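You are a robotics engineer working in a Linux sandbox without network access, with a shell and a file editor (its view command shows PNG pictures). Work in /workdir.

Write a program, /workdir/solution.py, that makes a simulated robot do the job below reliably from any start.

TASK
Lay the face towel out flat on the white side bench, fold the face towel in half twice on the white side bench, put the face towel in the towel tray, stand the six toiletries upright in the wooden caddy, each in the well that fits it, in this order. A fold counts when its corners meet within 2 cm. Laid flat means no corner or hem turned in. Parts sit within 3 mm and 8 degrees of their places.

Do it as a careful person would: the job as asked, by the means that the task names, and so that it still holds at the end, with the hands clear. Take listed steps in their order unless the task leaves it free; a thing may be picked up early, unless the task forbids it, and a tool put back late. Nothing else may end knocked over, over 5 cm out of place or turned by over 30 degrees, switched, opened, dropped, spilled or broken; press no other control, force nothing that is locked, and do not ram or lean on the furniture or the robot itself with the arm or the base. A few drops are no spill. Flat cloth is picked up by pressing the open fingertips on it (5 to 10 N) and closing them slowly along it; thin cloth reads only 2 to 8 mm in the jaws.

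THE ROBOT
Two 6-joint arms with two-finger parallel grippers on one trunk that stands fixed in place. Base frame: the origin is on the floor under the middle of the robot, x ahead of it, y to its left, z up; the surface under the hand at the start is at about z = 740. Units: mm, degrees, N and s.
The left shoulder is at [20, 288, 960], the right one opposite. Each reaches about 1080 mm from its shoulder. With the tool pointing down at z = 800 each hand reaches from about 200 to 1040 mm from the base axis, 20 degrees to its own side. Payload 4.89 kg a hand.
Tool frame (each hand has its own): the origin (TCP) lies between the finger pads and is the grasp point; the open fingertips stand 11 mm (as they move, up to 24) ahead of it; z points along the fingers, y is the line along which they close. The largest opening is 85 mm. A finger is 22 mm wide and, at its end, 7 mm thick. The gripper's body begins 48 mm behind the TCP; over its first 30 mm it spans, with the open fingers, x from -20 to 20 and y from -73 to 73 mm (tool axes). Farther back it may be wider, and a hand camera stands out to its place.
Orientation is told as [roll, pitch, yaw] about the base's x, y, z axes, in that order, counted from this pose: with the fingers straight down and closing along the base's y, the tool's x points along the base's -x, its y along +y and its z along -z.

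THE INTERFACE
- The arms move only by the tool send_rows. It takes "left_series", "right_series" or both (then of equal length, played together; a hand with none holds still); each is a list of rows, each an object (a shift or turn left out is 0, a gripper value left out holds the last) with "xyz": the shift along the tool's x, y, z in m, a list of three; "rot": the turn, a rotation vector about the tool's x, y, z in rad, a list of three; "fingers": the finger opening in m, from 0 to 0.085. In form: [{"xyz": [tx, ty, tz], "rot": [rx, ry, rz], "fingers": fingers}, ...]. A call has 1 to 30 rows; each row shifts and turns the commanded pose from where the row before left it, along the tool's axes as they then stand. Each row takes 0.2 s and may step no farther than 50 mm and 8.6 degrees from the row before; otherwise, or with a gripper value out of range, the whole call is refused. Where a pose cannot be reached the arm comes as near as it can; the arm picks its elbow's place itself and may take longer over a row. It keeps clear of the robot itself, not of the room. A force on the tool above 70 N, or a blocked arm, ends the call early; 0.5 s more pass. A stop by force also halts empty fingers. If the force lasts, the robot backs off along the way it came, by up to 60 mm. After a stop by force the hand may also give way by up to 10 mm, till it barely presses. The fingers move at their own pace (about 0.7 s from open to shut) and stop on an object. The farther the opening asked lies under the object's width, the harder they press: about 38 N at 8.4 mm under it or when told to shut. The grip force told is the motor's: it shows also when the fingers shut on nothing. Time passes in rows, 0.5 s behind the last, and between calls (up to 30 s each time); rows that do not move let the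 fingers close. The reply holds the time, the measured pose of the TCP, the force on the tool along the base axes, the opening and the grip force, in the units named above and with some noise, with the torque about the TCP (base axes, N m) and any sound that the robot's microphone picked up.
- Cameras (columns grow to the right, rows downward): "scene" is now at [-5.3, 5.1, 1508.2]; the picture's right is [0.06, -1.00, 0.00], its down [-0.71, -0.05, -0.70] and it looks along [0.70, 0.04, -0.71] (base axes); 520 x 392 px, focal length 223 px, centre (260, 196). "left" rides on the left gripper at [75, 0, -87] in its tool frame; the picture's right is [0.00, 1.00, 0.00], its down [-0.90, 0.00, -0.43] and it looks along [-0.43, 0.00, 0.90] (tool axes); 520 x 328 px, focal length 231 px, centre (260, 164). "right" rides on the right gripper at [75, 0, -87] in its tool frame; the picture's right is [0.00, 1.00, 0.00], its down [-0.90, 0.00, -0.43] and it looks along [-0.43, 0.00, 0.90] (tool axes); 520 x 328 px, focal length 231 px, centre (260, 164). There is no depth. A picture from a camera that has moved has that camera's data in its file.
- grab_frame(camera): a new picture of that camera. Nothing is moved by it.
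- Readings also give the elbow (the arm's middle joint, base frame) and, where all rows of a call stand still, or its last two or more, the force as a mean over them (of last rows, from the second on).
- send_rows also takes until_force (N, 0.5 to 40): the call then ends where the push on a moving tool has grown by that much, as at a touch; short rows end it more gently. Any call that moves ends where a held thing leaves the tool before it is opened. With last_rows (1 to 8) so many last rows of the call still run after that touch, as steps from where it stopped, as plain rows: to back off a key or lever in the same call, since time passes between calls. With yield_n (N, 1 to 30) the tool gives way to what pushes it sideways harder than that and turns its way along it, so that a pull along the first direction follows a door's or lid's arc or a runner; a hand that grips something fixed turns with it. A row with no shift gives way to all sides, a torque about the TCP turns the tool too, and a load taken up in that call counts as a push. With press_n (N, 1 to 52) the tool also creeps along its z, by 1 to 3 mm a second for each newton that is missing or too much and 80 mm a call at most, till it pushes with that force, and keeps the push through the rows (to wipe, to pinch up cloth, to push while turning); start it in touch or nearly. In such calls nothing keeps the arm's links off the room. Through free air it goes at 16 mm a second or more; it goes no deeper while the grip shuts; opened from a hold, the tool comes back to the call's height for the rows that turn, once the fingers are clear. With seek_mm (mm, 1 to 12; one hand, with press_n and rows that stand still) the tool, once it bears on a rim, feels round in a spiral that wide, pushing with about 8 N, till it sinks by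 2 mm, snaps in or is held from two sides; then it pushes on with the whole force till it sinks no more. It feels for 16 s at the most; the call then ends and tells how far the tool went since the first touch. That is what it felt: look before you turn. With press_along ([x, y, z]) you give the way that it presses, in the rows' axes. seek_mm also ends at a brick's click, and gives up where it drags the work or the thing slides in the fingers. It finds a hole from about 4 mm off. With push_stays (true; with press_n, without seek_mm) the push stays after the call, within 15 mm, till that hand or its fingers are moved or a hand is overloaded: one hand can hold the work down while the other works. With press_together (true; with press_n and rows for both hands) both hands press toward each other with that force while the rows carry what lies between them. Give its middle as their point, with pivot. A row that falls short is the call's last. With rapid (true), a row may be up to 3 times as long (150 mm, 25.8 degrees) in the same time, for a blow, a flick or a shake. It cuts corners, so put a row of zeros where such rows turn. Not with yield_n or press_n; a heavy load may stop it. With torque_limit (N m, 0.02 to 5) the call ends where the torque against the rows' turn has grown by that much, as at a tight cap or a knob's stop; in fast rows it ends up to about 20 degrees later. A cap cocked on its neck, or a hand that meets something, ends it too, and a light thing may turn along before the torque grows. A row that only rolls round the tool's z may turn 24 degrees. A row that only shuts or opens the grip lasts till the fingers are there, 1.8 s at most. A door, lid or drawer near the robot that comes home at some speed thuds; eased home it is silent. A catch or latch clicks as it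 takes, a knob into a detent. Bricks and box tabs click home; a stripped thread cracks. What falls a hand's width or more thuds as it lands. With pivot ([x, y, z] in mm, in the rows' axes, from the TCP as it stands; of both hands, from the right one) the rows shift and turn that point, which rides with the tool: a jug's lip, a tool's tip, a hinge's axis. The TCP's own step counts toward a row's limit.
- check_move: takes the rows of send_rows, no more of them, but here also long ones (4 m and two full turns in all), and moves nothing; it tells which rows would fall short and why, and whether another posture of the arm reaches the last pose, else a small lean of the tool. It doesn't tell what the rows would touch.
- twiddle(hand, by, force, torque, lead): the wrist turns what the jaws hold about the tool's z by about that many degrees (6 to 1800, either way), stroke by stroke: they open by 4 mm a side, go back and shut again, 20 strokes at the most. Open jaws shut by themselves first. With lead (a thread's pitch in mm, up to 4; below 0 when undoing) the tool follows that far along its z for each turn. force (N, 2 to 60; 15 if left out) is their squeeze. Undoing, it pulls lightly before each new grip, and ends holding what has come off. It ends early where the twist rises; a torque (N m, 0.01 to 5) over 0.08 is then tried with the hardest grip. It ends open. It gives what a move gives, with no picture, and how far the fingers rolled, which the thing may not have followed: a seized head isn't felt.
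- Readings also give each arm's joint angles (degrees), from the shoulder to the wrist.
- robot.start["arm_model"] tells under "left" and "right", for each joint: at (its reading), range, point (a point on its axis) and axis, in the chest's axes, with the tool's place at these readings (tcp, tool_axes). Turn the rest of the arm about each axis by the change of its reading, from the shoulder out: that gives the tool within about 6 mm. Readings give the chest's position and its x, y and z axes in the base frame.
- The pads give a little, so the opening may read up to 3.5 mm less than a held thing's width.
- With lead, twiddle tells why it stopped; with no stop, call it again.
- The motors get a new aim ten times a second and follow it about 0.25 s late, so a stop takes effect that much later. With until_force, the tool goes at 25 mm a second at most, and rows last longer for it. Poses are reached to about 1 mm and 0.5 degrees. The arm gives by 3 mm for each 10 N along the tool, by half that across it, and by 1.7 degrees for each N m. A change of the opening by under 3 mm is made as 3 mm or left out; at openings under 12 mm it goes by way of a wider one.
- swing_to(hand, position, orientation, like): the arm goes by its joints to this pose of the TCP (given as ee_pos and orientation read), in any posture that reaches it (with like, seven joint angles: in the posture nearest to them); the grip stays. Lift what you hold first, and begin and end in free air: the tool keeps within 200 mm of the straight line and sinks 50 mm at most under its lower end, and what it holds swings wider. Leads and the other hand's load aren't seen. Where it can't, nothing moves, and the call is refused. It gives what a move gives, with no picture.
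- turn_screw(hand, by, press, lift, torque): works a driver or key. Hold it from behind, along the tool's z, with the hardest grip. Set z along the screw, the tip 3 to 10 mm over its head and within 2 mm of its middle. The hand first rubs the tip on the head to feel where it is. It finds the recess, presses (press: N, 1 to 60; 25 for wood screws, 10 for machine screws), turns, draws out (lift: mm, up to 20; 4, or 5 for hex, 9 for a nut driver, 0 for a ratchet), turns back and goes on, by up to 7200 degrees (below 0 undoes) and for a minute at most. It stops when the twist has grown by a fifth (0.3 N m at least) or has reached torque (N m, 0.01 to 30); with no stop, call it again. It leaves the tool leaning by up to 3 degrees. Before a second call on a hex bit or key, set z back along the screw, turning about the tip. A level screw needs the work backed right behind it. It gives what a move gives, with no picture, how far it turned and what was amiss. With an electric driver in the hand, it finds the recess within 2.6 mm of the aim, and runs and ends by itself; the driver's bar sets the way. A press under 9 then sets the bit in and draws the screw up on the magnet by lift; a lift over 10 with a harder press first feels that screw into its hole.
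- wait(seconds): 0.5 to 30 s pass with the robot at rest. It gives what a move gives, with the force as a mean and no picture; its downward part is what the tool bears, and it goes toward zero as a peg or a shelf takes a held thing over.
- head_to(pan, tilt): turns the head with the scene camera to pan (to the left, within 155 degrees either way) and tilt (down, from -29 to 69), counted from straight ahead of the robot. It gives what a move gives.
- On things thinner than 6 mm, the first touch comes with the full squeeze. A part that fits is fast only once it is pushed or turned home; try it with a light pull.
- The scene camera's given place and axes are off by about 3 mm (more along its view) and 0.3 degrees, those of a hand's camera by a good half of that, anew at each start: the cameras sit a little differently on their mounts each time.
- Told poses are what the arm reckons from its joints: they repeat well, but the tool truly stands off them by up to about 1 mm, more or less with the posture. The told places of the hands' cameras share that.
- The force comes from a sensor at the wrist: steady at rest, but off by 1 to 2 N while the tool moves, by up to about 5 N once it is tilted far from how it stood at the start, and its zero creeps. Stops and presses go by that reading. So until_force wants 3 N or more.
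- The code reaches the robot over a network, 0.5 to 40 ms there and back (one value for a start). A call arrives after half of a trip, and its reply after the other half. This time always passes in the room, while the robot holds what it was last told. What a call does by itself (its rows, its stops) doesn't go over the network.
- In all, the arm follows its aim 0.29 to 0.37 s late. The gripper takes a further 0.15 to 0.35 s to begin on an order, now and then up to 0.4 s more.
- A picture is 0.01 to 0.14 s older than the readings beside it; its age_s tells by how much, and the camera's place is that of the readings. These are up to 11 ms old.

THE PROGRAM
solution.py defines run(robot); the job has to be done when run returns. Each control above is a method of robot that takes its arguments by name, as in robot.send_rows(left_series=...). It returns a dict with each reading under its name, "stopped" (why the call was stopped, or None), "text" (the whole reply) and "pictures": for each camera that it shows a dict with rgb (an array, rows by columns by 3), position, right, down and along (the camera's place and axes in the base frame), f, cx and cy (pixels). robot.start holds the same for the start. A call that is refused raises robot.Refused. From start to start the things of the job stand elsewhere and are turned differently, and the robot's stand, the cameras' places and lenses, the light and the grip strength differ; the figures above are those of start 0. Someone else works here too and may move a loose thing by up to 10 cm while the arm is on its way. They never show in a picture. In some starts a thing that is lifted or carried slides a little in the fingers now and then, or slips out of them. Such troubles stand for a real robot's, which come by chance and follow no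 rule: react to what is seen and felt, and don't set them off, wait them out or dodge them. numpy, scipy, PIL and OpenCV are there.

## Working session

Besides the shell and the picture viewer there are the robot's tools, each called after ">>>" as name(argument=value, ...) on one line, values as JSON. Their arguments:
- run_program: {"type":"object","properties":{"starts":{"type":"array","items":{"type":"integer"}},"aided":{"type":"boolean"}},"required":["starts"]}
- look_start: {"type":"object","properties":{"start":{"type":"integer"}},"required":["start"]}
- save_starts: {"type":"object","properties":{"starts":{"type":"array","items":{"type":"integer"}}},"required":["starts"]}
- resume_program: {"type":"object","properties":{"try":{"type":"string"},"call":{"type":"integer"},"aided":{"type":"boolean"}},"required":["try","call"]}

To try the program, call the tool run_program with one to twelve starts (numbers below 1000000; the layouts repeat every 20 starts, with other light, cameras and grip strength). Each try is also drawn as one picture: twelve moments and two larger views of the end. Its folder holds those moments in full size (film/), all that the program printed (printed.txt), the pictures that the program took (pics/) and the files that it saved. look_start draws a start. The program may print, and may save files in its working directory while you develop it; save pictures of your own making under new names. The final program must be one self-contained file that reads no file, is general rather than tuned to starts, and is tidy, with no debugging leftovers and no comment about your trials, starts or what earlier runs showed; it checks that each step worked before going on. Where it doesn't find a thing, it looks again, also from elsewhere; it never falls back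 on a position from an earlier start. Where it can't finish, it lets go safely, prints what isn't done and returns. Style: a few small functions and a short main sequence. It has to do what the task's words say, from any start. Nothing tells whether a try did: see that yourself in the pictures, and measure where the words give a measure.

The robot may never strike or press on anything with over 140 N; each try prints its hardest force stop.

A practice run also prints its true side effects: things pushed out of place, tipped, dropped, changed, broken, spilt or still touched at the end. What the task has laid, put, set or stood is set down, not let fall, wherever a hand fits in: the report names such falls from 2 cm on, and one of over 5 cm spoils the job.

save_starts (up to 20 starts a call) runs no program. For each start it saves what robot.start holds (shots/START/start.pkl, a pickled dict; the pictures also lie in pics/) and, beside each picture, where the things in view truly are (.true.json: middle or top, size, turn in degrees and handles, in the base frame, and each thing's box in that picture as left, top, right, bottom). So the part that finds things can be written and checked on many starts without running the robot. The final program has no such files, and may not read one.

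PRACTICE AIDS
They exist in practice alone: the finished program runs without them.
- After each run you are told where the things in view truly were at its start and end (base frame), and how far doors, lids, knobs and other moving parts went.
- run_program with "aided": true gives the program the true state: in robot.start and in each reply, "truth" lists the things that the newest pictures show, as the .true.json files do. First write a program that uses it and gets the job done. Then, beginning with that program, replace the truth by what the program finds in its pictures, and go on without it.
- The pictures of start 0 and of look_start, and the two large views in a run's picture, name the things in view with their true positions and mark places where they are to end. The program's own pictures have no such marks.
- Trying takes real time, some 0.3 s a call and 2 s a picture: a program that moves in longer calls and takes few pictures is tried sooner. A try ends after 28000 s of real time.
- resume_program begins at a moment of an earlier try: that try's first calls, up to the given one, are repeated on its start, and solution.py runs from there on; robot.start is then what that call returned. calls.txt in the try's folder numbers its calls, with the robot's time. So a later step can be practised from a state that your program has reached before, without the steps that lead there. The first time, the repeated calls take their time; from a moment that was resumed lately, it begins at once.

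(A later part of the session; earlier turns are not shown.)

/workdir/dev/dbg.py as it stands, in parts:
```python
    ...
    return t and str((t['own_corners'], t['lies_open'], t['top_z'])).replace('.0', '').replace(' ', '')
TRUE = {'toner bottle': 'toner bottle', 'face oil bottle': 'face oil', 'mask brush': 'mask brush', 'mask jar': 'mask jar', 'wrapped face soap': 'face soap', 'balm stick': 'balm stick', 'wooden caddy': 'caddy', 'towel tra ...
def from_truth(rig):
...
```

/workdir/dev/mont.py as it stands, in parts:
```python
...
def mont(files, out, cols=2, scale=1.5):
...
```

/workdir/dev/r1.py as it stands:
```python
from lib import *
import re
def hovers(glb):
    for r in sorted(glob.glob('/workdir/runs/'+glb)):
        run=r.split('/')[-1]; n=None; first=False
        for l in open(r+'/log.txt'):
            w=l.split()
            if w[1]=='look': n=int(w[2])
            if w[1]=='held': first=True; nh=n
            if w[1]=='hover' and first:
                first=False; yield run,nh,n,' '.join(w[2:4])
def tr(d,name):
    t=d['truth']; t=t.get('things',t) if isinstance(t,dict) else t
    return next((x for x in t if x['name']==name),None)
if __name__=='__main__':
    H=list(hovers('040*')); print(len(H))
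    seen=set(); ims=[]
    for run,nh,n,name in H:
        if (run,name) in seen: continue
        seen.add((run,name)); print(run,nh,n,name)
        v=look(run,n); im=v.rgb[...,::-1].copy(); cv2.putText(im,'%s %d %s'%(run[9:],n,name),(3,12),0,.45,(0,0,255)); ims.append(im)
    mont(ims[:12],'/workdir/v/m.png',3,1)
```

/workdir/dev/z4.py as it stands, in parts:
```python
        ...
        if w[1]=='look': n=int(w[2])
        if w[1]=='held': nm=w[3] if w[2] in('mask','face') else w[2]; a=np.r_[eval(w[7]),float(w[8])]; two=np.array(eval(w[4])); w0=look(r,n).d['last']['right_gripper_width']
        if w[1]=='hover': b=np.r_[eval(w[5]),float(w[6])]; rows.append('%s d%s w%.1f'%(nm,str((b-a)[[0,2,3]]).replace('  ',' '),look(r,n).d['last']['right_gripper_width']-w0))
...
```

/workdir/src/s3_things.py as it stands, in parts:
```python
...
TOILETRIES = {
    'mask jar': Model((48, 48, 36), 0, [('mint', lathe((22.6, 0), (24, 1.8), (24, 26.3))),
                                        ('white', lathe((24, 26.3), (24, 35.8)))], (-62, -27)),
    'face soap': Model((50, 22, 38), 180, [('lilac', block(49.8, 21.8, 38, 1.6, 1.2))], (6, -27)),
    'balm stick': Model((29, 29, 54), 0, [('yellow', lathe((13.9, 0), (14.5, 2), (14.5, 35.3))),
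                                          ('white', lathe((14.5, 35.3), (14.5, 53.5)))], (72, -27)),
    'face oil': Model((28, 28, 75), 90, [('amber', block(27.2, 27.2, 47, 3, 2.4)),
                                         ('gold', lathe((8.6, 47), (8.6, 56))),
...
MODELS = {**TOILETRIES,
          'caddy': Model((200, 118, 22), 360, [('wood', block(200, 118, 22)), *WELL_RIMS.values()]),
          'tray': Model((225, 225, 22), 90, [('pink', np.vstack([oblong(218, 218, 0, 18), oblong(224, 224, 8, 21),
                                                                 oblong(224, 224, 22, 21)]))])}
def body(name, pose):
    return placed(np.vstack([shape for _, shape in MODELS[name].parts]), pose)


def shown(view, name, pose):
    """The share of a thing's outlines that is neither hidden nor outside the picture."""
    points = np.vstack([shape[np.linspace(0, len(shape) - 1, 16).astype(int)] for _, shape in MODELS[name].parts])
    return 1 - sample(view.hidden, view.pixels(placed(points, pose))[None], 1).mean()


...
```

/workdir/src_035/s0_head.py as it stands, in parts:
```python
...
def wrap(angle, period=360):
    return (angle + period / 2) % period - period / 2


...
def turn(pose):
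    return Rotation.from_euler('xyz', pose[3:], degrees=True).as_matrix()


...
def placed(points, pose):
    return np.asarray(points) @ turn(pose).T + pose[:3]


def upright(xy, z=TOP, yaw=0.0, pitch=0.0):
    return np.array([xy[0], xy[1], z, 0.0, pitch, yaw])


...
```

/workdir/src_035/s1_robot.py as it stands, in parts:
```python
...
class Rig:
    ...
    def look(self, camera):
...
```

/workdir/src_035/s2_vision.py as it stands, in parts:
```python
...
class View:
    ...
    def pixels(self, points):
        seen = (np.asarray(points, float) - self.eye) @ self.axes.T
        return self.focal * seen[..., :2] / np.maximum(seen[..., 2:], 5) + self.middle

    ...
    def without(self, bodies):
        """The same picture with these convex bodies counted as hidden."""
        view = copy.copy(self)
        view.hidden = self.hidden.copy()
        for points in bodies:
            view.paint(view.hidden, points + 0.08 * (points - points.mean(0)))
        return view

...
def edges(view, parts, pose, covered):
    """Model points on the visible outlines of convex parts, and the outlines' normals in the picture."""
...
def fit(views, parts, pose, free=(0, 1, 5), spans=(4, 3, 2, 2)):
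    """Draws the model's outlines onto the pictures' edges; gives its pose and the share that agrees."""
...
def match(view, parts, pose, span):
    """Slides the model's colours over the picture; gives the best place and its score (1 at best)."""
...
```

View /workdir/v/m.png

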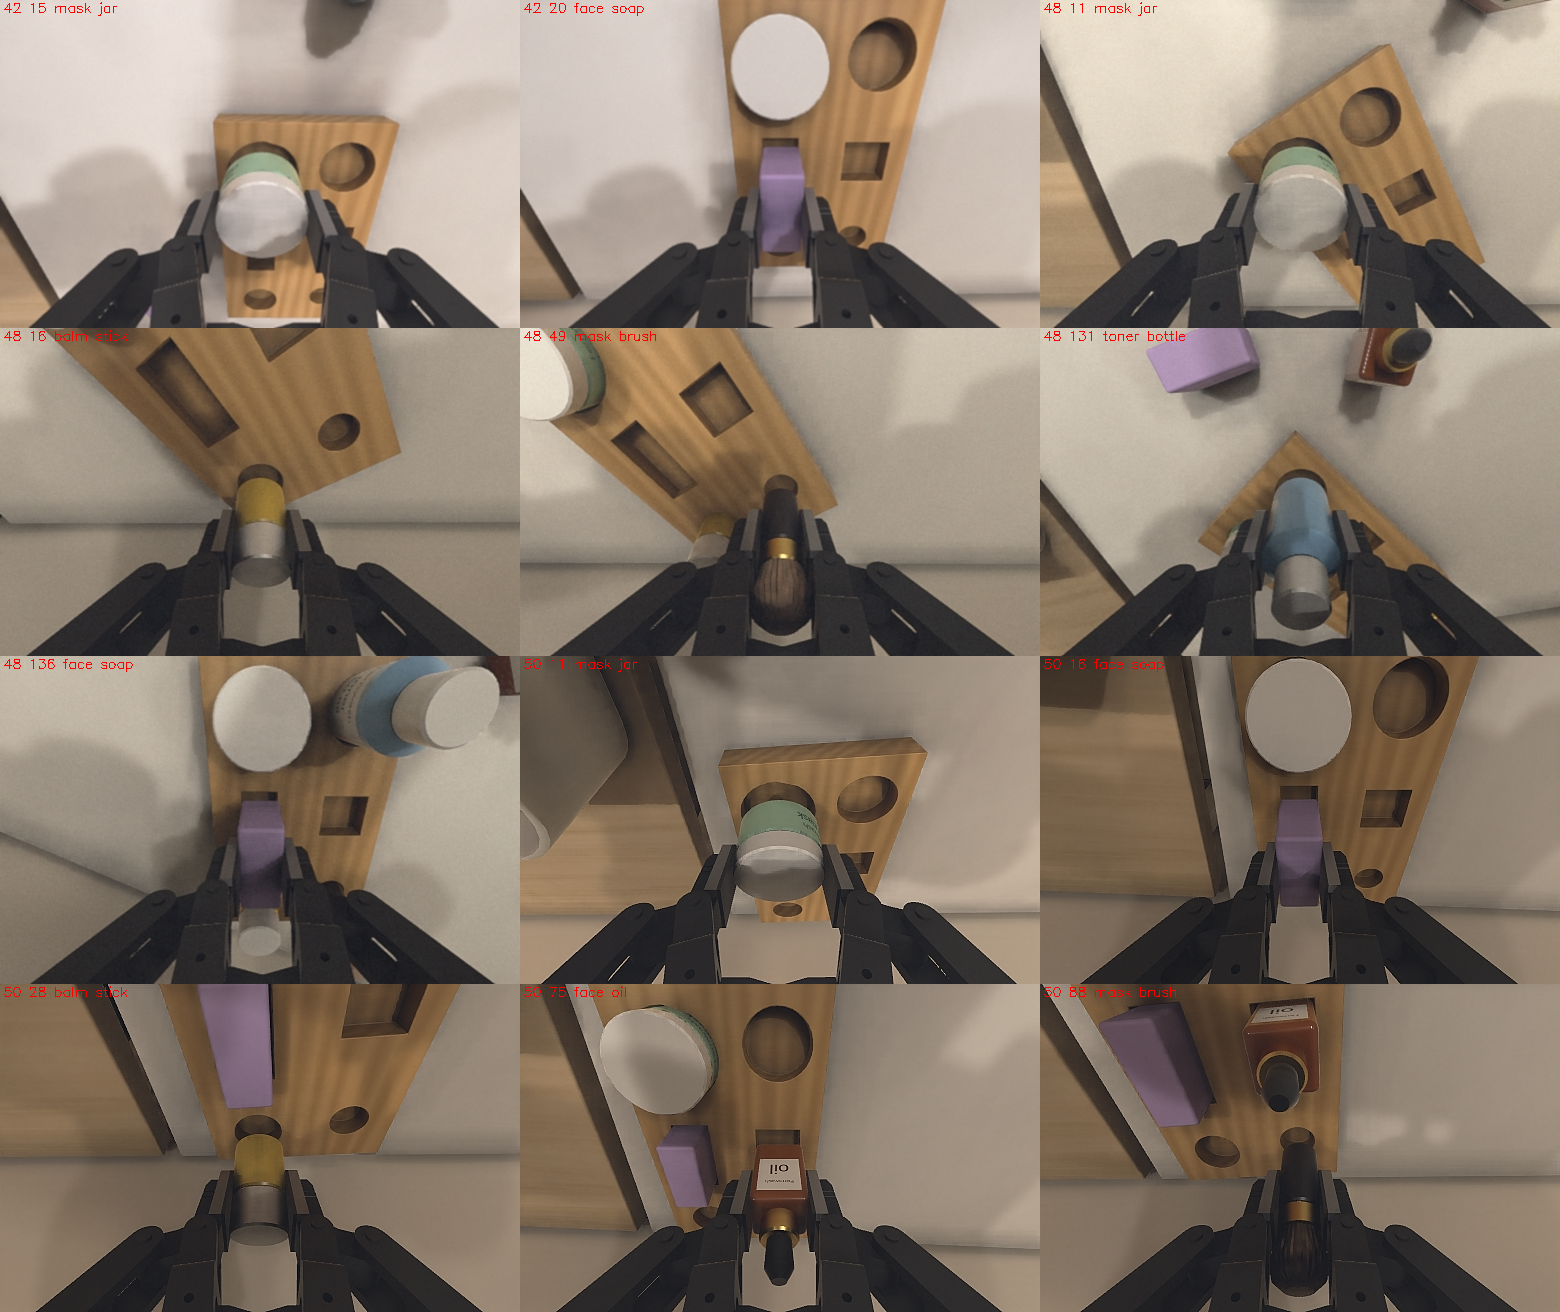

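```bash
cd /workdir/dev; cat > r2.py <<'EOF'
from r1 import *
def held_of(run,nh,name):
    v=look(run,nh); tool=v.tool['right']; t=tr(v.d,[k for k,x in NM.items() if x==name][0] if name in NM.values() else name)
    w=v.d['last']['right_gripper_width']; width=min(TOILETRIES[name].size[:2],key=lambda s:abs(s-w))
    twist=turn(upright((0,0),yaw=90*(width!=TOILETRIES[name].size[1])))
    parts=[(c,s@twist.T) for c,s in TOILETRIES[name].parts]
    stand=v.d['things'].get(name)
    if stand is None: stand=upright(t['centre'])
    pose,ag=fit([v],parts,upright(stand,stand[2],tool[5]),(0,1))
    return parts,v.axes@(pose[:3]-v.eye),ag
NM={'face oil bottle':'face oil','wrapped face soap':'face soap'}
if __name__=='__main__':
  cnt={}
  for run,nh,n,name in hovers('040*'):
    cnt[run,name]=cnt.get((run,name),0)+1
    if cnt[run,name]>3: continue
    v=look(run,n)
    if v.d['last']['right_gripper_width']<5: continue
    parts,base,ag=held_of(run,nh,name)
    b=v.eye+base@v.axes; pose=upright(b,b[2],v.tool['right'][5])
    things=v.d['things']; hid=[placed(np.vstack([s for _,s in parts]),pose)]+[body(k,p) for k,p in things.items() if k in TOILETRIES]
    u=v.without(hid); c=things['caddy']; t=tr(v.d,'wooden caddy')
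    f,a=fit([u],MODELS['caddy'].parts,c,(0,1,5),(7,4,3,2,2))
    P,N=edges(u,MODELS['caddy'].parts,f,u.hidden)
    w=TOILETRIES[name].well
    print(run[9:],n,name[-5:],'n',len(P),'ag %.2f'%a,'match %.2f'%match(u,MODELS['caddy'].parts,f,1)[1],'shown %.2f'%shown(u,'caddy',f),'chg',(f-c)[[0,1,5]],'vs truth',t and np.r_[f[:2]-(t.get('centre') or t['top'])[:2],wrap(f[5]-t['yaw'],180)],'well-base',(placed([*w,0],f)-b)[:2]@turn(pose)[:2,:2])
EOF
python3 r2.py
```

```text
42 15 k jar n 266 ag 0.98 match 0.57 shown 0.27 chg [-0.3  0.3  0.1] vs truth [-1.7  0.1  0.3] well-base [0.2 0.8]
42 20  soap n 338 ag 0.99 match 0.80 shown 0.36 chg [-0.1 -0.3  0.1] vs truth [-1.7 -0.1  0.2] well-base [-0.9 -0.7]
42 30  soap n 334 ag 0.93 match 0.82 shown 0.38 chg [ 0.2 -0.3 -0. ] vs truth [-1.6 -0.1  0.2] well-base [0.5 0.3]
42 41  soap n 338 ag 0.98 match 0.80 shown 0.39 chg [ 1.9 -4.6 -0.1] vs truth [-1.5 -0.1  0.2] well-base [ 2.2 -3.7]
48 11 k jar n 373 ag 0.99 match 0.77 shown 0.37 chg [-0.  -0.  -0.1] vs truth [-0.7  0.7 -0. ] well-base [ 0.8 -1.4]
48 16 stick n 402 ag 0.92 match 0.58 shown 0.43 chg [-0.   0.6 -0.1] vs truth [-0.7  1.3 -0.1] well-base [0.4 0.1]
48 23 stick n 399 ag 0.96 match 0.59 shown 0.43 chg [ 0.1  1.7 -0.3] vs truth [-1.1  1.1 -0.2] well-base [0.3 0.4]
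48 30 stick n 401 ag 0.95 match 0.59 shown 0.44 chg [ 0.2  2.  -0.2] vs truth [-0.1  1.7 -0.4] well-base [-0.1  0.4]
48 49 brush n 373 ag 0.98 match 0.62 shown 0.41 chg [-0.   0.7 -0.3] vs truth [-0.6  0.3  0.1] well-base [0.3 0.4]
48 56 brush n 371 ag 0.98 match 0.62 shown 0.40 chg [ 0.3  1.3 -0.2] vs truth [-0.4  0.5  0.1] well-base [1.1 0.2]
48 63 brush n 373 ag 0.98 match 0.62 shown 0.41 chg [ 0.   1.6 -0.2] vs truth [-0.7  0.5  0.1] well-base [0.2 0.4]
48 131 ottle n 189 ag 0.99 match 0.36 shown 0.16 chg [ 0.8  1.1 -0.1] vs truth [-0.5  0.2 -0.1] well-base [0.2 0.3]
48 136  soap n 198 ag 0.99 match 0.48 shown 0.21 chg [0.3 1.  0. ] vs truth [-1.   1.1 -0.1] well-base [ 0.1 -1.1]
48 143  soap n 189 ag 0.99 match 0.49 shown 0.21 chg [ 0.   1.1 -0.1] vs truth [-1.   0.9 -0. ] well-base [ 2.  -0.3]
48 150  soap n 192 ag 0.98 match 0.48 shown 0.22 chg [ 0.3  1.2 -0.1] vs truth [-1.   1.2 -0. ] well-base [ 1.4 -0.7]
50 11 k jar n 368 ag 0.96 match 0.88 shown 0.45 chg [ 0.3 -0.1 -0. ] vs truth [-1.  -0.1 -0.1] well-base [-0.2 -0.5]
50 16  soap n 354 ag 0.84 match 0.67 shown 0.38 chg [ 0.2 -0.  -0.1] vs truth [-1.   0.1 -0.2] well-base [0.2 0.2]
50 23  soap n 353 ag 0.85 match 0.66 shown 0.39 chg [-0.1 -0.1 -0.4] vs truth [-1.1  0.1 -0.2] well-base [-0.8 -0.3]
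50 28 stick n 298 ag 0.94 match 0.48 shown 0.37 chg [-0.6 -0.2 -0.5] vs truth [-1.6 -0.1 -0.3] well-base [-0.8 -0.6]
50 35 stick n 299 ag 0.98 match 0.48 shown 0.37 chg [ 0.5 -0.7 -0.2] vs truth [-1.8  0.  -0.2] well-base [-0.3 -0.6]
50 42 stick n 299 ag 0.95 match 0.48 shown 0.37 chg [ 0.5 -0.8 -0.3] vs truth [-1.2  0.4 -0.2] well-base [ 0.5 -1.1]
50 75 e oil n 242 ag 0.95 match 0.67 shown 0.25 chg [ 0.  -0.5  0. ] vs truth [-1.1  0.1  0.4] well-base [ 0. -1.]
50 88 brush n 224 ag 0.93 match 0.30 shown 0.32 chg [ 0.2 -0.8 -0. ] vs truth [-1.5 -0.   0.3] well-base [ 0.4 -1.1]
50 101 brush n 223 ag 0.97 match 0.30 shown 0.32 chg [ 0.8 -0.9 -0. ] vs truth [-1.  -0.2  0.3] well-base [ 0.4 -0.7]
50 126 ottle n 206 ag 0.97 match 0.47 shown 0.19 chg [ 1.1 -0.3 -0. ] vs truth [-1.   0.3  0.4] well-base [0.2 0.4]
50 139 ottle n 201 ag 0.98 match 0.46 shown 0.19 chg [ 1.  -0.5  0. ] vs truth [-1.2  0.5  0.5] well-base [ 2.1 -1. ]
50 152 ottle n 208 ag 1.00 match 0.47 shown 0.19 chg [ 0.9 -0.2 -0. ] vs truth [-1.3  0.5  0.5] well-base [-0.2 -0.2]
61 15 k jar n 546 ag 0.98 match 0.94 shown 0.64 chg [-0.2 -0.1  0. ] vs truth [-0.  -0.4  0.1] well-base [-0.2  1.4]
61 20  soap n 437 ag 0.99 match 0.86 shown 0.57 chg [ 0.1 -0.   0. ] vs truth [ 0.1 -0.4  0.1] well-base [1.3 0. ]
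61 32 stick n 196 ag 0.94 match 0.34 shown 0.21 chg [-0.3  0.3 -0. ] vs truth [ 0.3 -0.3  0. ] well-base [0.1 1.5]
61 66 e oil n 521 ag 0.99 match 0.95 shown 0.65 chg [-1.   0.6 -0. ] vs truth [-0.4  0.1  0.1] well-base [-0.6  0.7]
61 75 ottle n 447 ag 0.96 match 0.81 shown 0.53 chg [-0.6  0.2 -0.1] vs truth [-0.3 -0.1  0. ] well-base [0.3 0.2]
61 80 brush n 370 ag 0.99 match 0.91 shown 0.41 chg [ 0.3 -0.   0.1] vs truth [-0.  -0.1  0.1] well-base [1.  0.5]
61 94 brush n 376 ag 0.99 match 0.92 shown 0.44 chg [-0.9  0.3  0.1] vs truth [-0.2 -0.3  0.1] well-base [0. 1.]
61 107 brush n 374 ag 0.99 match 0.92 shown 0.45 chg [-0.5  0.4  0.1] vs truth [-0.  -0.3  0.1] well-base [-0.  1.]
76 11 k jar n 400 ag 0.98 match 0.83 shown 0.47 chg [-0.1 -0.  -0. ] vs truth [-0.1 -0.5 -0.3] well-base [0.8 0.4]
76 16 stick n 407 ag 0.99 match 0.65 shown 0.47 chg [-0.5  0.1 -0.1] vs truth [-0.5 -0.4 -0.4] well-base [-1.   1.4]
76 21 brush n 414 ag 0.99 match 0.87 shown 0.47 chg [0.2 0.2 0.1] vs truth [-0.3 -0.2 -0.4] well-base [-0.   0.6]
76 26  soap n 337 ag 0.97 match 0.76 shown 0.36 chg [ 0.4 -0.1  0.2] vs truth [-0.1 -0.5 -0.3] well-base [ 0.8 -0.1]
76 33  soap n 334 ag 0.97 match 0.76 shown 0.36 chg [-1.6  0.2  0.1] vs truth [-0.3 -0.5 -0.2] well-base [-1.9  1.1]
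76 40  soap n 328 ag 0.98 match 0.77 shown 0.39 chg [-1.1  0.2  0.1] vs truth [-0.3 -0.6 -0.3] well-base [0.  1.4]
97 13 k jar n 495 ag 0.92 match 0.65 shown 0.54 chg [-0.6  0.8  0.2] vs truth [-0.8  0.  -0.2] well-base [-1.7  0.7]
97 18  soap n 437 ag 0.93 match 0.93 shown 0.57 chg [ 0.2  0.5 -0.2] vs truth [-0.7 -0.2 -0.2] well-base [1.6 1.1]
97 25  soap n 435 ag 0.98 match 0.94 shown 0.57 chg [0.1 1.1 0. ] vs truth [-0.2 -0.2 -0.3] well-base [ 0.6 -0.3]
97 32  soap n 437 ag 0.99 match 0.94 shown 0.56 chg [-0.3  1.2  0.1] vs truth [-0.5 -0.2 -0.2] well-base [0.2 0.9]
```

```bash
cd /workdir; for s in 42 50 61 97; do grep -B3 -A1 "left the tool" runs/040_start$s/log.txt | grep -v find | sed -E 's/\(right hand\).* r\[([-0-9.,]*)\] r/ goal \1 r/' | cut -c1-150; done | head -90
```

```text
68/114 hover face soap 0.00 [0.00,-0.18,-3.3] 0.96 0.96 -3.3 0.94
68/114 travel 12.4 3
73/121 move stopped in row 20  goal 553,11.5,848,0.00,-0.40,-1.0 r[-0.64,-0.73,-1.5]
77/126 move stopped in row 18  goal 553,11.5,780,0.00,-0.40,-1.0 r[-0.24,-0.83,21.1]
--
340/549 look 64 right
340/549 held face soap [0.00,-0.87,43.9] 0.98 [0.29,-1.2]
340/549 travel 26.1 3
342/552 move stopped in row 5  goal 824,-137,854,0.00,0.10,-0.88 r[-98.3,-128,16.0]
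343/554 look 65 right
--
560/886 look 111 right
560/886 hover face soap 0.00 [0.00,-0.37,6.0] 0.85 0.94 6.0 0.65
560/886 travel 12.9 3
565/894 move stopped in row 21  goal 553,11.5,848,0.00,0.00,-0.70 r[-0.44,0.58,-0.83]
569/900 move stopped in row 18  goal 553,11.5,780,0.00,0.00,-0.70 r[-0.04,0.88,21.1]
--
688/1091 look 138 right
688/1091 held face soap [-0.19,-0.62,42.5] 0.96 [0.40,-0.01]
688/1091 travel 13.5 3
689/1094 move stopped in row 5  goal 825,-137,854,0.00,0.10,-0.80 r[-271,148,19.2]
690/1096 look 139 right
371/635 look 63 right
371/635 hover balm stick 0.00 [0.00,0.16,-0.05] 0.37 0.86 -0.01 0.33
371/636 travel 22.5 3
377/643 move stopped in row 24  goal 645,-281,850,0.00,-24.4,-0.10 r[-0.05,-0.15,3.1]
382/648 move None r[645,-281,782,0.00,-24.4,-0.10] r[0.15,-0.25,0.11]
--
561/924 look 113 right
561/924 held mask brush [8.5,0.05,44.7] 0.89 [0.61,0.94]
561/924 travel 9.6 3
562/927 move stopped in row 5  goal 1024,-429,856,0.00,-16.2,0.00 r[-170,125,3.8]
563/928 look 114 right
--
784/1307 look 177 right
784/1307 held toner bottle [5.3,0.18,51.1] 0.99 [0.19,0.19]
784/1307 travel 14.4 2
787/1312 move stopped in row 11  goal 892,-438,863,0.00,-8.1,-45.0 r[-59.2,1.4,-0.47]
788/1315 look 178 right
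69/120 hover face soap 0.00 [-0.15,0.00,-5.4] 0.55 0.98 -6.8 0.51
69/120 travel 18.4 3
73/126 move stopped in row 15  goal 504,-255,848,0.00,0.00,71.2 r[-0.01,0.47,1.5]
78/134 move stopped in row 24  goal 504,-255,780,0.00,0.00,71.2 r[0.09,0.67,5.9]
```

```bash
cd /workdir/dev; cat > r3.py <<'EOF'
from r1 import *
ims=[]
for run,ns in (('040_start61',(21,22,23,24,25,26)),('040_start50',(64,65,66,114,115,116,117,118,178,179,180,181))):
    for n in ns:
        v=look(run,n); im=v.rgb[...,::-1].copy(); cv2.putText(im,'%s %d'%(run[9:],n),(3,12),0,.45,(0,0,255)); ims.append(im)
        for nm in ('wrapped face soap',) if '61' in run else ('balm stick',) if n<100 else ('mask brush',) if n<150 else ('toner bottle',):
            print(run,n,tr(v.d,nm))
mont(ims,'/workdir/v/m.png',4,.8)
EOF
python3 r3.py
```

```text
040_start61 21 {'name': 'wrapped face soap', 'centre': [504.0, -250.0, 751.0], 'size': [50.0, 22.0, 38.0], 'yaw': 71.0, 'tilt': 90, 'foot_top_z': [740.0, 762.0]}
040_start61 22 {'name': 'wrapped face soap', 'centre': [504.0, -250.0, 751.0], 'size': [50.0, 22.0, 38.0], 'yaw': 71.0, 'tilt': 90, 'foot_top_z': [740.0, 762.0]}
040_start61 23 {'name': 'wrapped face soap', 'centre': [504.0, -250.0, 751.0], 'size': [50.0, 22.0, 38.0], 'yaw': 71.0, 'tilt': 90, 'foot_top_z': [740.0, 762.0]}
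040_start61 24 {'name': 'wrapped face soap', 'centre': [504.0, -250.0, 751.0], 'size': [50.0, 22.0, 38.0], 'yaw': 71.0, 'tilt': 90, 'foot_top_z': [740.0, 762.0]}
040_start61 25 {'name': 'wrapped face soap', 'centre': [504.0, -250.0, 751.0], 'size': [50.0, 22.0, 38.0], 'yaw': 71.0, 'tilt': 90, 'foot_top_z': [740.0, 762.0]}
040_start61 26 {'name': 'wrapped face soap', 'centre': [504.0, -250.0, 751.0], 'size': [50.0, 22.0, 38.0], 'yaw': 71.0, 'tilt': 90, 'foot_top_z': [740.0, 762.0]}
040_start50 64 {'name': 'balm stick', 'centre': [-98.0, -634.0, 15.0], 'size': [29.0, 29.0, 54.0], 'yaw': 122.0, 'tilt': 90, 'foot_top_z': [0.0, 29.0]}
040_start50 65 {'name': 'balm stick', 'centre': [-98.0, -634.0, 15.0], 'size': [29.0, 29.0, 54.0], 'yaw': 122.0, 'tilt': 90, 'foot_top_z': [0.0, 29.0]}
040_start50 66 {'name': 'balm stick', 'centre': [-98.0, -634.0, 15.0], 'size': [29.0, 29.0, 54.0], 'yaw': 122.0, 'tilt': 90, 'foot_top_z': [0.0, 29.0]}
040_start50 114 {'name': 'mask brush', 'centre': [749.0, -302.0, 752.0], 'size': [25.0, 25.0, 78.0], 'yaw': -70.0, 'tilt': 89, 'foot_top_z': [734.0, 770.0]}
040_start50 115 {'name': 'mask brush', 'centre': [749.0, -302.0, 752.0], 'size': [25.0, 25.0, 78.0], 'yaw': -70.0, 'tilt': 89, 'foot_top_z': [734.0, 770.0]}
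040_start50 116 {'name': 'mask brush', 'centre': [749.0, -302.0, 752.0], 'size': [25.0, 25.0, 78.0], 'yaw': -70.0, 'tilt': 89, 'foot_top_z': [734.0, 770.0]}
040_start50 117 {'name': 'mask brush', 'centre': [749.0, -302.0, 752.0], 'size': [25.0, 25.0, 78.0], 'yaw': -70.0, 'tilt': 89, 'foot_top_z': [734.0, 770.0]}
040_start50 118 {'name': 'mask brush', 'centre': [749.0, -302.0, 752.0], 'size': [25.0, 25.0, 78.0], 'yaw': -70.0, 'tilt': 89, 'foot_top_z': [734.0, 770.0]}
040_start50 178 {'name': 'toner bottle', 'centre': [759.0, -436.0, 782.0], 'size': [36.0, 36.0, 84.0], 'yaw': 12.0, 'tilt': 0, 'foot_top_z': [740.0, 824.0]}
040_start50 179 {'name': 'toner bottle', 'centre': [759.0, -436.0, 782.0], 'size': [36.0, 36.0, 84.0], 'yaw': 12.0, 'tilt': 0, 'foot_top_z': [740.0, 824.0]}
040_start50 180 {'name': 'toner bottle', 'centre': [759.0, -436.0, 782.0], 'size': [36.0, 36.0, 84.0], 'yaw': 12.0, 'tilt': 0, 'foot_top_z': [740.0, 824.0]}
040_start50 181 {'name': 'toner bottle', 'centre': [759.0, -436.0, 782.0], 'size': [36.0, 36.0, 84.0], 'yaw': 12.0, 'tilt': 0, 'foot_top_z': [740.0, 824.0]}
```

View /workdir/v/m.png

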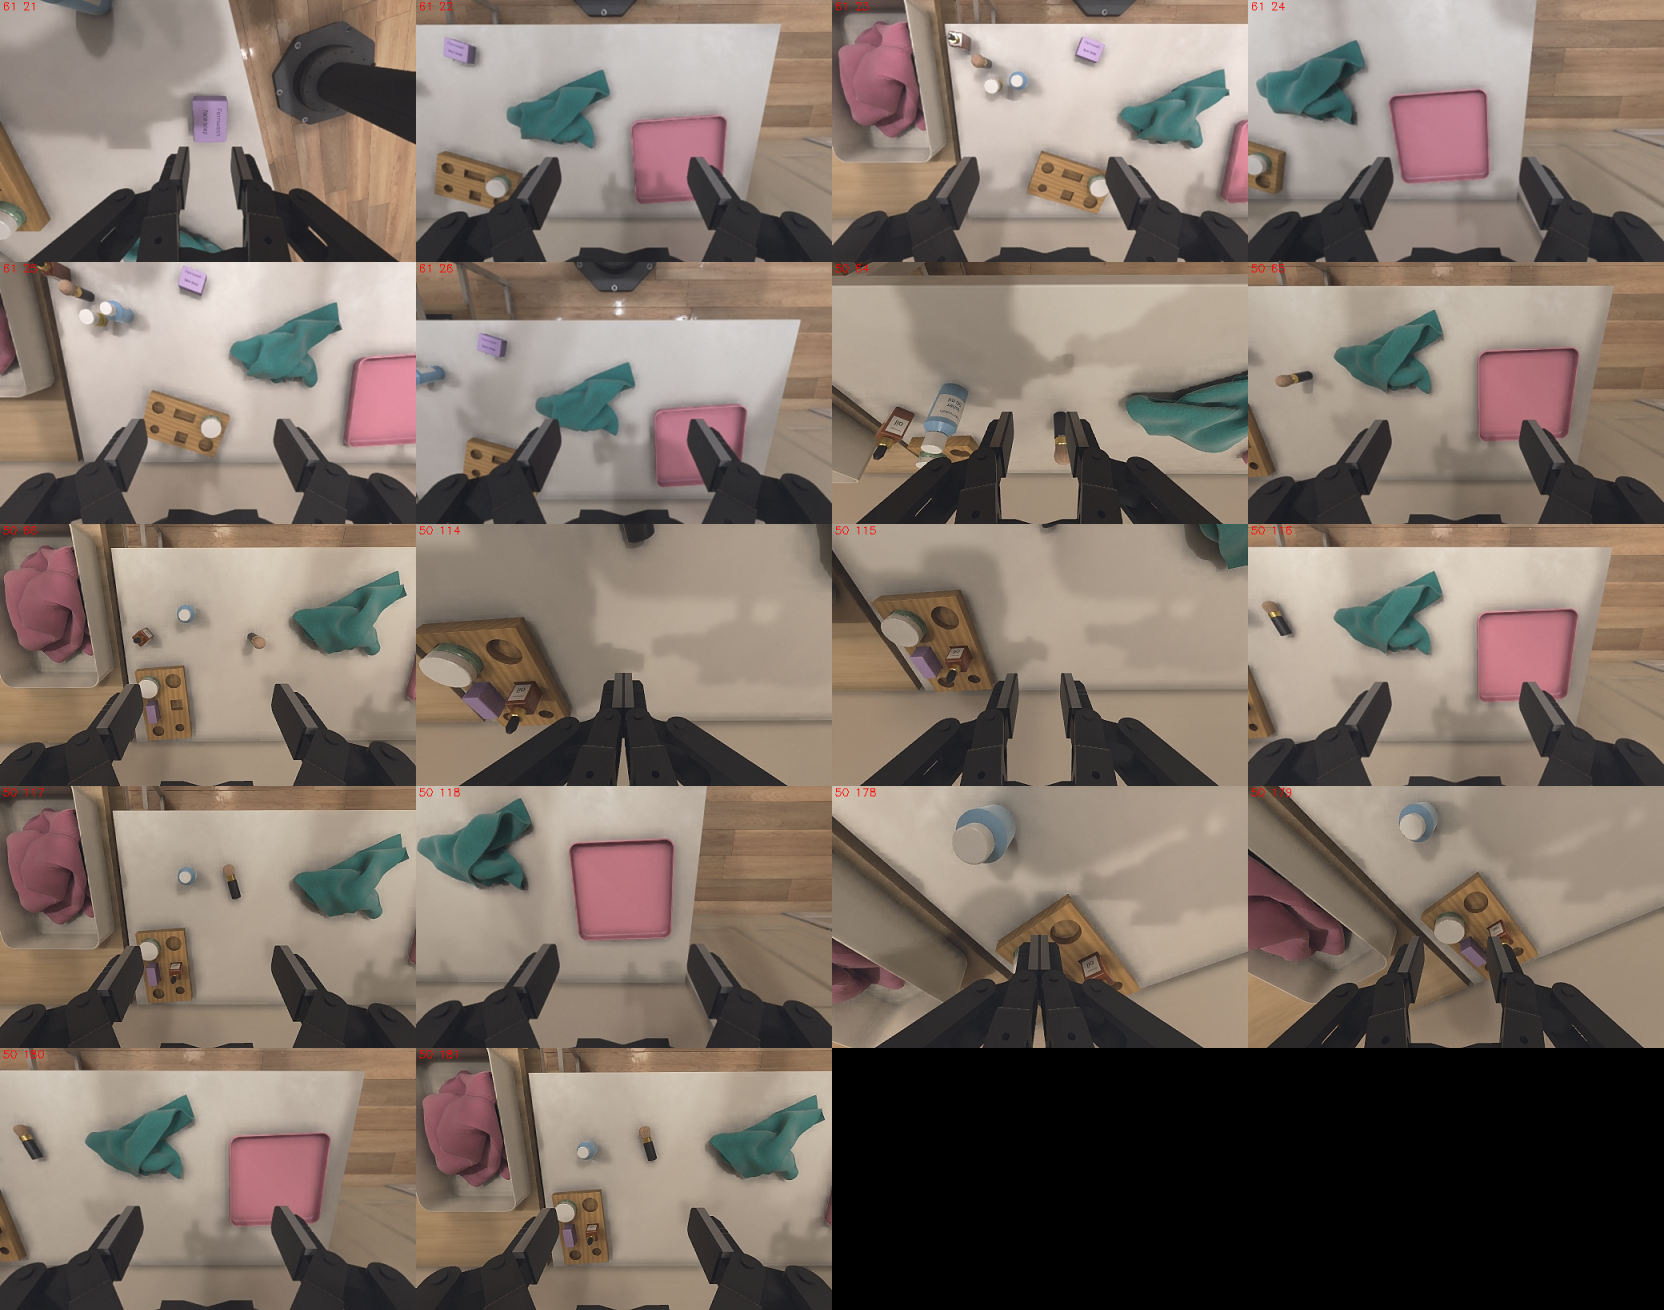

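```bash
cd /workdir/dev; cat > r4.py <<'EOF'
from r1 import *
def face(v,pose,side,k=6):
    u,w=np.meshgrid(np.arange(-25,25,1/k)*side,np.arange(38,0,-1/k))
    P=np.dstack([u,np.full(u.shape,-11.0*side),w]); px=v.pixels(placed(P.reshape(-1,3),pose)).reshape(*u.shape,2).astype(np.float32)
    return cv2.remap(np.ascontiguousarray(v.rgb[...,::-1]),px[...,0],px[...,1],cv2.INTER_CUBIC)
ims=[]
parts=TOILETRIES['face soap'].parts
v=look('040_start61',21)
for roll in (90,-90):
    p=np.array([504,-250,751,roll,0,71.]); p[:3]-=turn(p)@[0,0,19]
    p,a=fit([v],parts,p); print(p,a); ims.append(face(v,p,-1 if roll>0 else 1))
import os
for r in sorted(glob.glob('/workdir/runs/040*')):
    run=r.split('/')[-1]; got={1:(0,None),-1:(0,None)}
    for n in range(3,60):
        v=look(run,n); t=tr(v.d,'wrapped face soap')
        if not t or t.get('tilt') or t['centre'][2]>760: continue
        p=upright(t['centre'],yaw=t['yaw'])
        if shown(v,'face soap',p)<1: continue
        for side in (1,-1):
            c=placed([0,-11*side,19],p); nrm=turn(p)@[0,-side,0]; e=v.eye-c; q=e@nrm/np.linalg.norm(e)**3
            if q>got[side][0]: got[side]=(q,v,p)
    for side in (1,-1):
        if got[side][0]>0:
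            q,v,p=got[side]; p,a=fit([v],parts,p); im=face(v,p,side); cv2.putText(im,'%s %d'%(run[9:],side),(3,12),0,.45,(0,0,255)); ims.append(im)
mont(ims,'/workdir/v/m.png',4,1)
EOF
python3 r4.py
```

```text
[ 486.  -244.4  751.    90.     0.    71.1] 0.8571428571428571
[ 522.  -256.7  751.   -90.     0.    71. ] 0.8571428571428571
```

View /workdir/v/m.png

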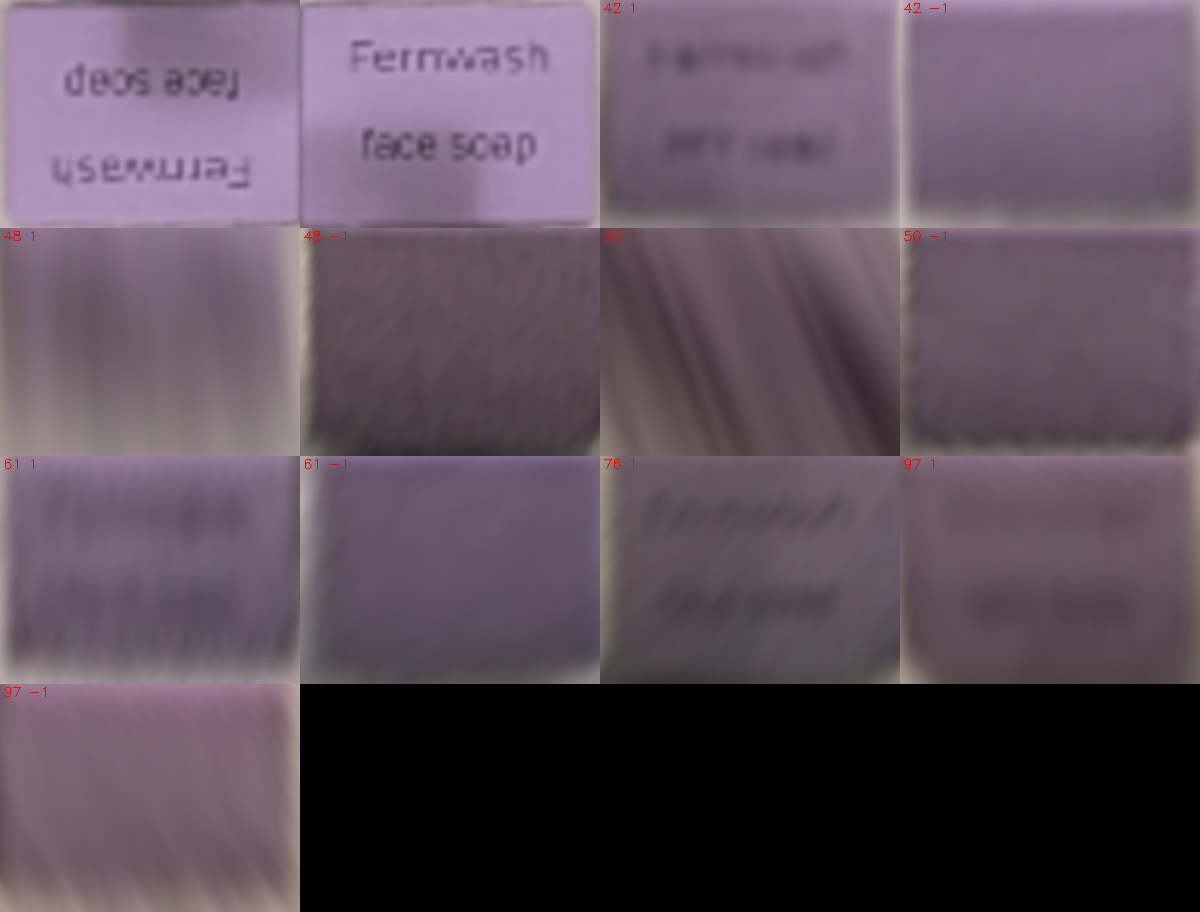

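```bash
cd /workdir; for s in 48 50 61; do echo == $s; grep -E "lowered|move|hover|held" runs/040_start$s/log.txt | awk '/held/{p=($3 ~ /mask/ && $4 ~ /brush/)} p' | sed -E 's/stopped in row ([0-9]+).* (r\[[-0-9.,]*\] r\[)/STOP\1 \2/' | cut -c1-110 | head -38; done
```

```text
== 48
277/472 held mask brush [4.1,1.1,43.4] 0.94 [0.01,0.97]
282/482 move None r[936,-132,856,0.00,-7.9,0.00] r[0.18,0.54,0.18]
284/485 move None r[936,-132,821,0.00,-7.9,0.00] r[-0.02,-0.26,-0.32]
285/488 hover mask brush 0.00 [0.00,0.08,-0.05] 0.82 0.94 -0.04 0.84
287/490 move None r[937,-132,809,-0.30,-7.9,-0.10] r[-0.11,0.08,0.06]
289/493 move STOP8 r[937,-132,791,-0.30,-7.9,-0.10] r[0.09,-0.12,1.6]
289/493 lowered [0,0] [0.09,-0.12,0.06] [1.2,0.10,0.30]
289/494 hover mask brush 0.00 [0.00,0.30,-0.13] 0.55 0.94 -0.09 0.51
294/502 move None r[599,-79.2,850,0.00,-7.9,-0.10] r[-0.53,-1.6,-0.92]
296/505 move None r[599,-79.2,815,0.00,-7.9,-0.10] r[0.27,-0.28,0.08]
299/509 move None r[599,-79.2,782,0.00,-7.9,-0.10] r[0.47,0.32,2.1]
301/512 move None r[598,-79.0,857,-0.30,-7.7,-0.10] r[0.00,-0.10,-0.20]
304/517 move None l[721,256,1080,0.00,10.0,0.00] r[721,-204,1080,0.00,10.0,0.00] l[0.20,-1.3,-0.70] r[1.5,-0.1
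307/521 move None l[500,470,1050,0.00,0.00,0.00] l[-0.50,1.0,0.40]
312/529 move None r[599,-78.8,860,0.00,-8.0,0.00] r[-0.71,0.56,0.50]
317/538 move None r[599,-78.1,785,0.00,-8.0,0.00] r[0.40,-0.15,-0.73]
319/542 held mask brush [4.4,1.1,43.7] 0.85 [0.12,1.0]
324/550 move None r[936,-132,856,0.00,-8.2,0.00] r[-0.53,-0.77,0.34]
326/554 move None r[936,-132,821,0.00,-8.2,0.00] r[-0.33,0.03,0.64]
327/557 hover mask brush 0.00 [0.00,0.02,-0.30] 0.76 0.85 -0.32 0.82
329/559 move None r[937,-133,810,0.20,-8.5,-0.10] r[-0.58,-0.06,-0.42]
329/561 move None r[937,-133,810,0.20,-8.5,-0.10] r[0.32,-0.26,-0.42]
332/565 move None r[937,-133,792,0.20,-8.5,-0.10] r[-0.28,0.64,1.5]
332/565 lowered [0,0] [-0.28,0.64,-0.02] [0.90,0.50,2.0]
332/565 hover mask brush 0.00 [0.00,0.40,-0.48] 0.62 0.85 -0.38 0.43
336/573 move None r[599,-79.2,850,0.00,-8.5,-0.10] r[-0.17,0.22,0.71]
338/576 move None r[599,-79.2,815,0.00,-8.5,-0.10] r[0.13,0.32,-0.09]
341/581 move STOP11 r[599,-79.2,782,0.00,-8.5,-0.10] r[0.33,0.52,2.4]
343/585 move None r[599,-78.7,859,-0.30,-8.8,0.00] r[-0.20,0.00,-0.20]
347/590 move None l[721,256,1080,0.00,10.0,0.00] r[721,-204,1080,0.00,10.0,0.00] l[-0.50,0.89,0.50] r[0.36,0.5
351/596 move None l[500,470,1050,0.00,0.00,0.00] l[0.30,-1.0,1.7]
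355/604 move None r[599,-78.6,860,0.00,-8.0,0.00] r[1.4,-1.1,-0.10]
361/611 move None r[599,-77.8,785,0.00,-8.0,0.00] r[-0.32,0.26,-0.73]
363/616 held mask brush [3.8,1.00,43.7] 0.94 [0.06,1.4]
368/624 move None r[936,-133,856,0.00,-8.3,0.00] r[-0.50,-1.3,-1.1]
370/627 move None r[936,-133,821,0.00,-8.3,0.00] r[-0.20,0.46,0.43]
371/630 hover mask brush 0.00 [0.00,-0.10,-0.04] 0.74 0.94 -0.04 0.66
372/633 move None r[936,-133,810,-0.30,-8.6,-0.10] r[-0.10,-0.13,-0.53]
== 50
456/751 held mask brush [7.9,0.16,45.2] 0.92 [0.13,-0.59]
460/758 move None r[1025,-429,856,0.00,-15.9,0.00] r[-0.34,-0.87,0.68]
462/761 move None r[1025,-429,821,0.00,-15.9,0.00] r[-0.64,-0.07,-0.12]
463/764 hover mask brush 0.00 [0.00,-0.06,-0.42] 0.67 0.92 -0.45 0.64
465/767 move None r[1024,-430,811,0.30,-16.1,-0.20] r[0.23,0.23,0.76]
467/771 move STOP8 r[1024,-430,793,0.30,-16.1,-0.20] r[0.13,-0.17,1.5]
467/771 lowered [0,0] [0.13,-0.17,-0.04] [-0.20,0.00,0.50]
467/772 hover mask brush 0.00 [0.00,-1.3,-1.2] 0.23 0.92 -1.3 0.11
471/780 move None r[822,-282,850,0.00,-16.1,-0.20] r[-0.63,-0.04,-0.03]
473/784 move None r[822,-282,815,0.00,-16.1,-0.20] r[0.17,-0.34,0.67]
476/790 move STOP12 r[822,-282,782,0.00,-16.1,-0.20] r[0.07,0.06,3.2]
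479/793 move None r[822,-282,860,0.30,-16.0,-0.20] r[-0.20,-0.10,0.00]
484/800 move None l[772,103,1080,0.00,10.0,0.00] r[771,-357,1080,0.00,10.0,0.00] l[-0.74,0.08,-0.10] r[-0.62,0
487/805 move None l[832,273,1080,-0.26,8.6,-0.04] r[831,-217,1080,1.1,6.0,0.15] l[-0.95,0.69,0.30] r[-0.17,-1.
490/810 move None l[702,43.5,1080,0.00,10.0,0.00] r[701,-486,1080,0.00,10.0,0.00] l[0.46,0.46,-0.60] r[0.72,0.
493/816 move None l[882,173,1080,-4.7,-5.9,-0.17] r[881,-417,1080,0.03,1.7,0.00] l[1.0,-1.7,-0.50] r[0.29,-0.6
497/822 move None l[500,470,1050,0.00,0.00,0.00] l[0.60,-0.70,2.0]
499/825 move None r[822,-281,860,0.00,-16.0,0.00] r[-0.68,0.16,0.17]
504/832 move None r[823,-281,785,0.00,-16.0,0.00] r[-0.24,-0.22,0.37]
507/836 held mask brush [7.9,0.23,45.2] 0.85 [0.24,-0.19]
510/843 move None r[1024,-429,856,0.00,-15.8,0.00] r[-0.36,-0.20,0.39]
513/846 move None r[1024,-429,821,0.00,-15.8,0.00] r[-0.26,-0.50,-0.21]
514/849 hover mask brush 0.00 [0.00,0.18,-0.35] 0.65 0.85 -0.31 0.71
515/851 move None r[1024,-430,812,0.20,-15.7,0.20] r[0.60,-0.10,-0.16]
516/853 move None r[1024,-430,812,0.20,-15.7,0.20] r[-0.60,-0.20,-0.56]
518/856 move STOP6 r[1024,-430,793,0.20,-15.7,0.20] r[0.20,-0.30,12.8]
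518/856 lowered [0,0] [0.20,-0.30,11.3] [0.40,0.20,-0.80]
519/858 move None r[1025,-430,812,0.20,-15.7,0.20] r[-0.05,0.90,0.14]
520/860 move None r[1025,-430,812,0.20,-15.7,0.20] r[-0.15,-0.30,0.04]
522/863 move None r[1025,-430,793,0.20,-15.7,0.20] r[0.05,-0.20,1.4]
522/863 lowered [1,0] [0.05,-0.20,-0.06] [-0.30,0.00,1.0]
522/864 hover mask brush 0.00 [0.00,-0.96,-1.0] 0.21 0.85 -0.84 0.19
526/870 move None r[822,-282,850,0.00,-15.7,0.20] r[0.07,0.39,-1.1]
528/875 move None r[822,-282,815,0.00,-15.7,0.20] r[0.37,-0.11,-0.50]
531/880 move STOP11 r[822,-282,782,0.00,-15.7,0.20] r[-0.23,-0.21,3.7]
533/883 move None r[822,-282,861,0.10,-15.7,-0.10] r[0.20,0.00,-0.50]
538/890 move None l[772,103,1080,0.00,10.0,0.00] r[771,-357,1080,0.00,10.0,0.00] l[0.16,-0.12,0.10] r[0.48,0.3
540/894 move None l[832,273,1080,-0.26,8.6,-0.04] r[831,-217,1080,1.1,6.0,0.15] l[0.35,0.79,-1.2] r[-0.07,0.29
== 61
275/452 held mask brush [0.69,-0.48,43.4] 0.98 [-0.25,-1.1]
280/461 move None r[834,-351,854,0.00,0.00,0.00] r[-0.55,-0.02,0.17]
282/464 move None r[834,-351,819,0.00,0.00,0.00] r[-0.15,-0.22,-0.33]
283/467 hover mask brush 0.00 [0.00,-0.04,-0.09] 0.84 0.98 -0.04 0.80
285/470 move None r[834,-350,809,0.00,-0.20,0.00] r[0.16,0.16,-0.30]
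287/474 move None r[834,-350,791,0.00,-0.20,0.00] r[0.36,0.16,1.5]
287/474 lowered [0,0] [0.36,0.16,0.00] [-0.90,-0.30,4.4]
287/475 hover mask brush 0.00 [0.00,-0.11,-0.16] 0.50 0.98 -0.10 0.54
292/483 move None r[504,-430,848,0.00,-0.10,0.00] r[0.05,-0.23,-1.2]
294/487 move None r[504,-430,813,0.00,-0.10,0.00] r[0.55,-0.23,0.25]
297/491 move STOP12 r[504,-430,780,0.00,-0.10,0.00] r[-0.35,-0.13,3.3]
300/495 move None r[503,-430,859,0.00,-0.20,0.00] r[-0.40,0.10,0.10]
304/500 move None l[624,105,1080,0.00,10.0,0.00] r[624,-355,1080,0.00,10.0,0.00] l[-0.27,-0.08,0.10] r[0.05,-0
306/504 move None l[684,275,1080,0.00,10.0,0.00] r[684,-215,1080,0.00,10.0,0.00] l[-0.61,0.40,-0.10] r[0.40,0.
308/508 move None l[554,44.9,1080,0.00,10.0,0.00] r[554,-485,1080,0.00,10.0,0.00] l[0.91,-0.45,-1.1] r[-0.00,-
312/514 move None l[734,175,1080,0.00,10.0,0.00] r[734,-415,1080,0.00,10.0,0.00] l[-1.5,0.08,-0.50] r[0.13,0.9
316/520 move None l[500,470,1050,0.00,0.00,0.00] l[0.40,0.20,1.4]
319/524 move None r[504,-242,858,0.00,0.00,-23.1] r[-1.2,-0.06,0.36]
323/531 move None r[503,-431,858,0.00,0.00,0.00] r[0.38,-0.65,-0.23]
328/539 move None r[503,-431,783,0.00,0.00,0.00] r[0.21,0.03,-0.03]
331/543 held mask brush [0.59,-1.1,43.3] 0.86 [-0.30,-0.95]
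336/554 move None r[835,-351,854,0.00,-0.10,0.00] r[-0.13,-1.1,0.75]
338/558 move None r[835,-351,819,0.00,-0.10,0.00] r[0.17,0.03,-0.45]
339/561 hover mask brush -0.30 [0.00,0.54,0.89] 0.52 0.86 0.81 0.35
344/570 move None r[504,-430,848,0.00,0.20,-0.10] r[0.47,-0.63,-1.2]
346/575 move None r[504,-430,813,0.00,0.20,-0.10] r[-0.13,-0.13,-0.27]
349/581 move STOP11 r[504,-430,780,0.00,0.20,-0.10] r[-0.03,0.07,8.2]
352/585 move None r[504,-430,864,0.00,0.20,-0.10] r[-0.10,0.00,-0.40]
356/591 move None l[624,105,1080,0.00,10.0,0.00] r[624,-355,1080,0.00,10.0,0.00] l[0.33,0.32,-0.20] r[-0.95,-0
359/596 move None l[684,275,1080,0.00,10.0,0.00] r[684,-215,1080,0.00,10.0,0.00] l[-0.91,-0.90,0.20] r[-0.90,0
363/602 move None l[554,44.9,1080,0.00,10.0,0.00] r[554,-485,1080,0.00,10.0,0.00] l[0.01,1.4,0.20] r[-0.80,0.3
366/607 move None l[734,175,1080,0.00,10.0,0.00] r[734,-415,1080,0.00,10.0,0.00] l[0.46,-1.3,-0.70] r[0.33,-0.
369/613 move None l[500,470,1050,0.00,0.00,0.00] l[0.80,0.30,-1.4]
372/617 move None r[504,-242,858,0.00,0.00,-23.2] r[-0.27,-0.75,0.06]
376/623 move None r[501,-431,858,0.00,0.00,0.00] r[-0.17,0.20,-0.63]
381/629 move None r[501,-431,783,0.00,0.00,0.00] r[0.12,0.25,-0.33]
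383/633 held mask brush [0.77,-0.70,42.8] 0.88 [-0.43,-0.30]
388/641 move None r[834,-351,854,0.00,-0.30,0.00] r[-0.31,0.70,-0.29]
```

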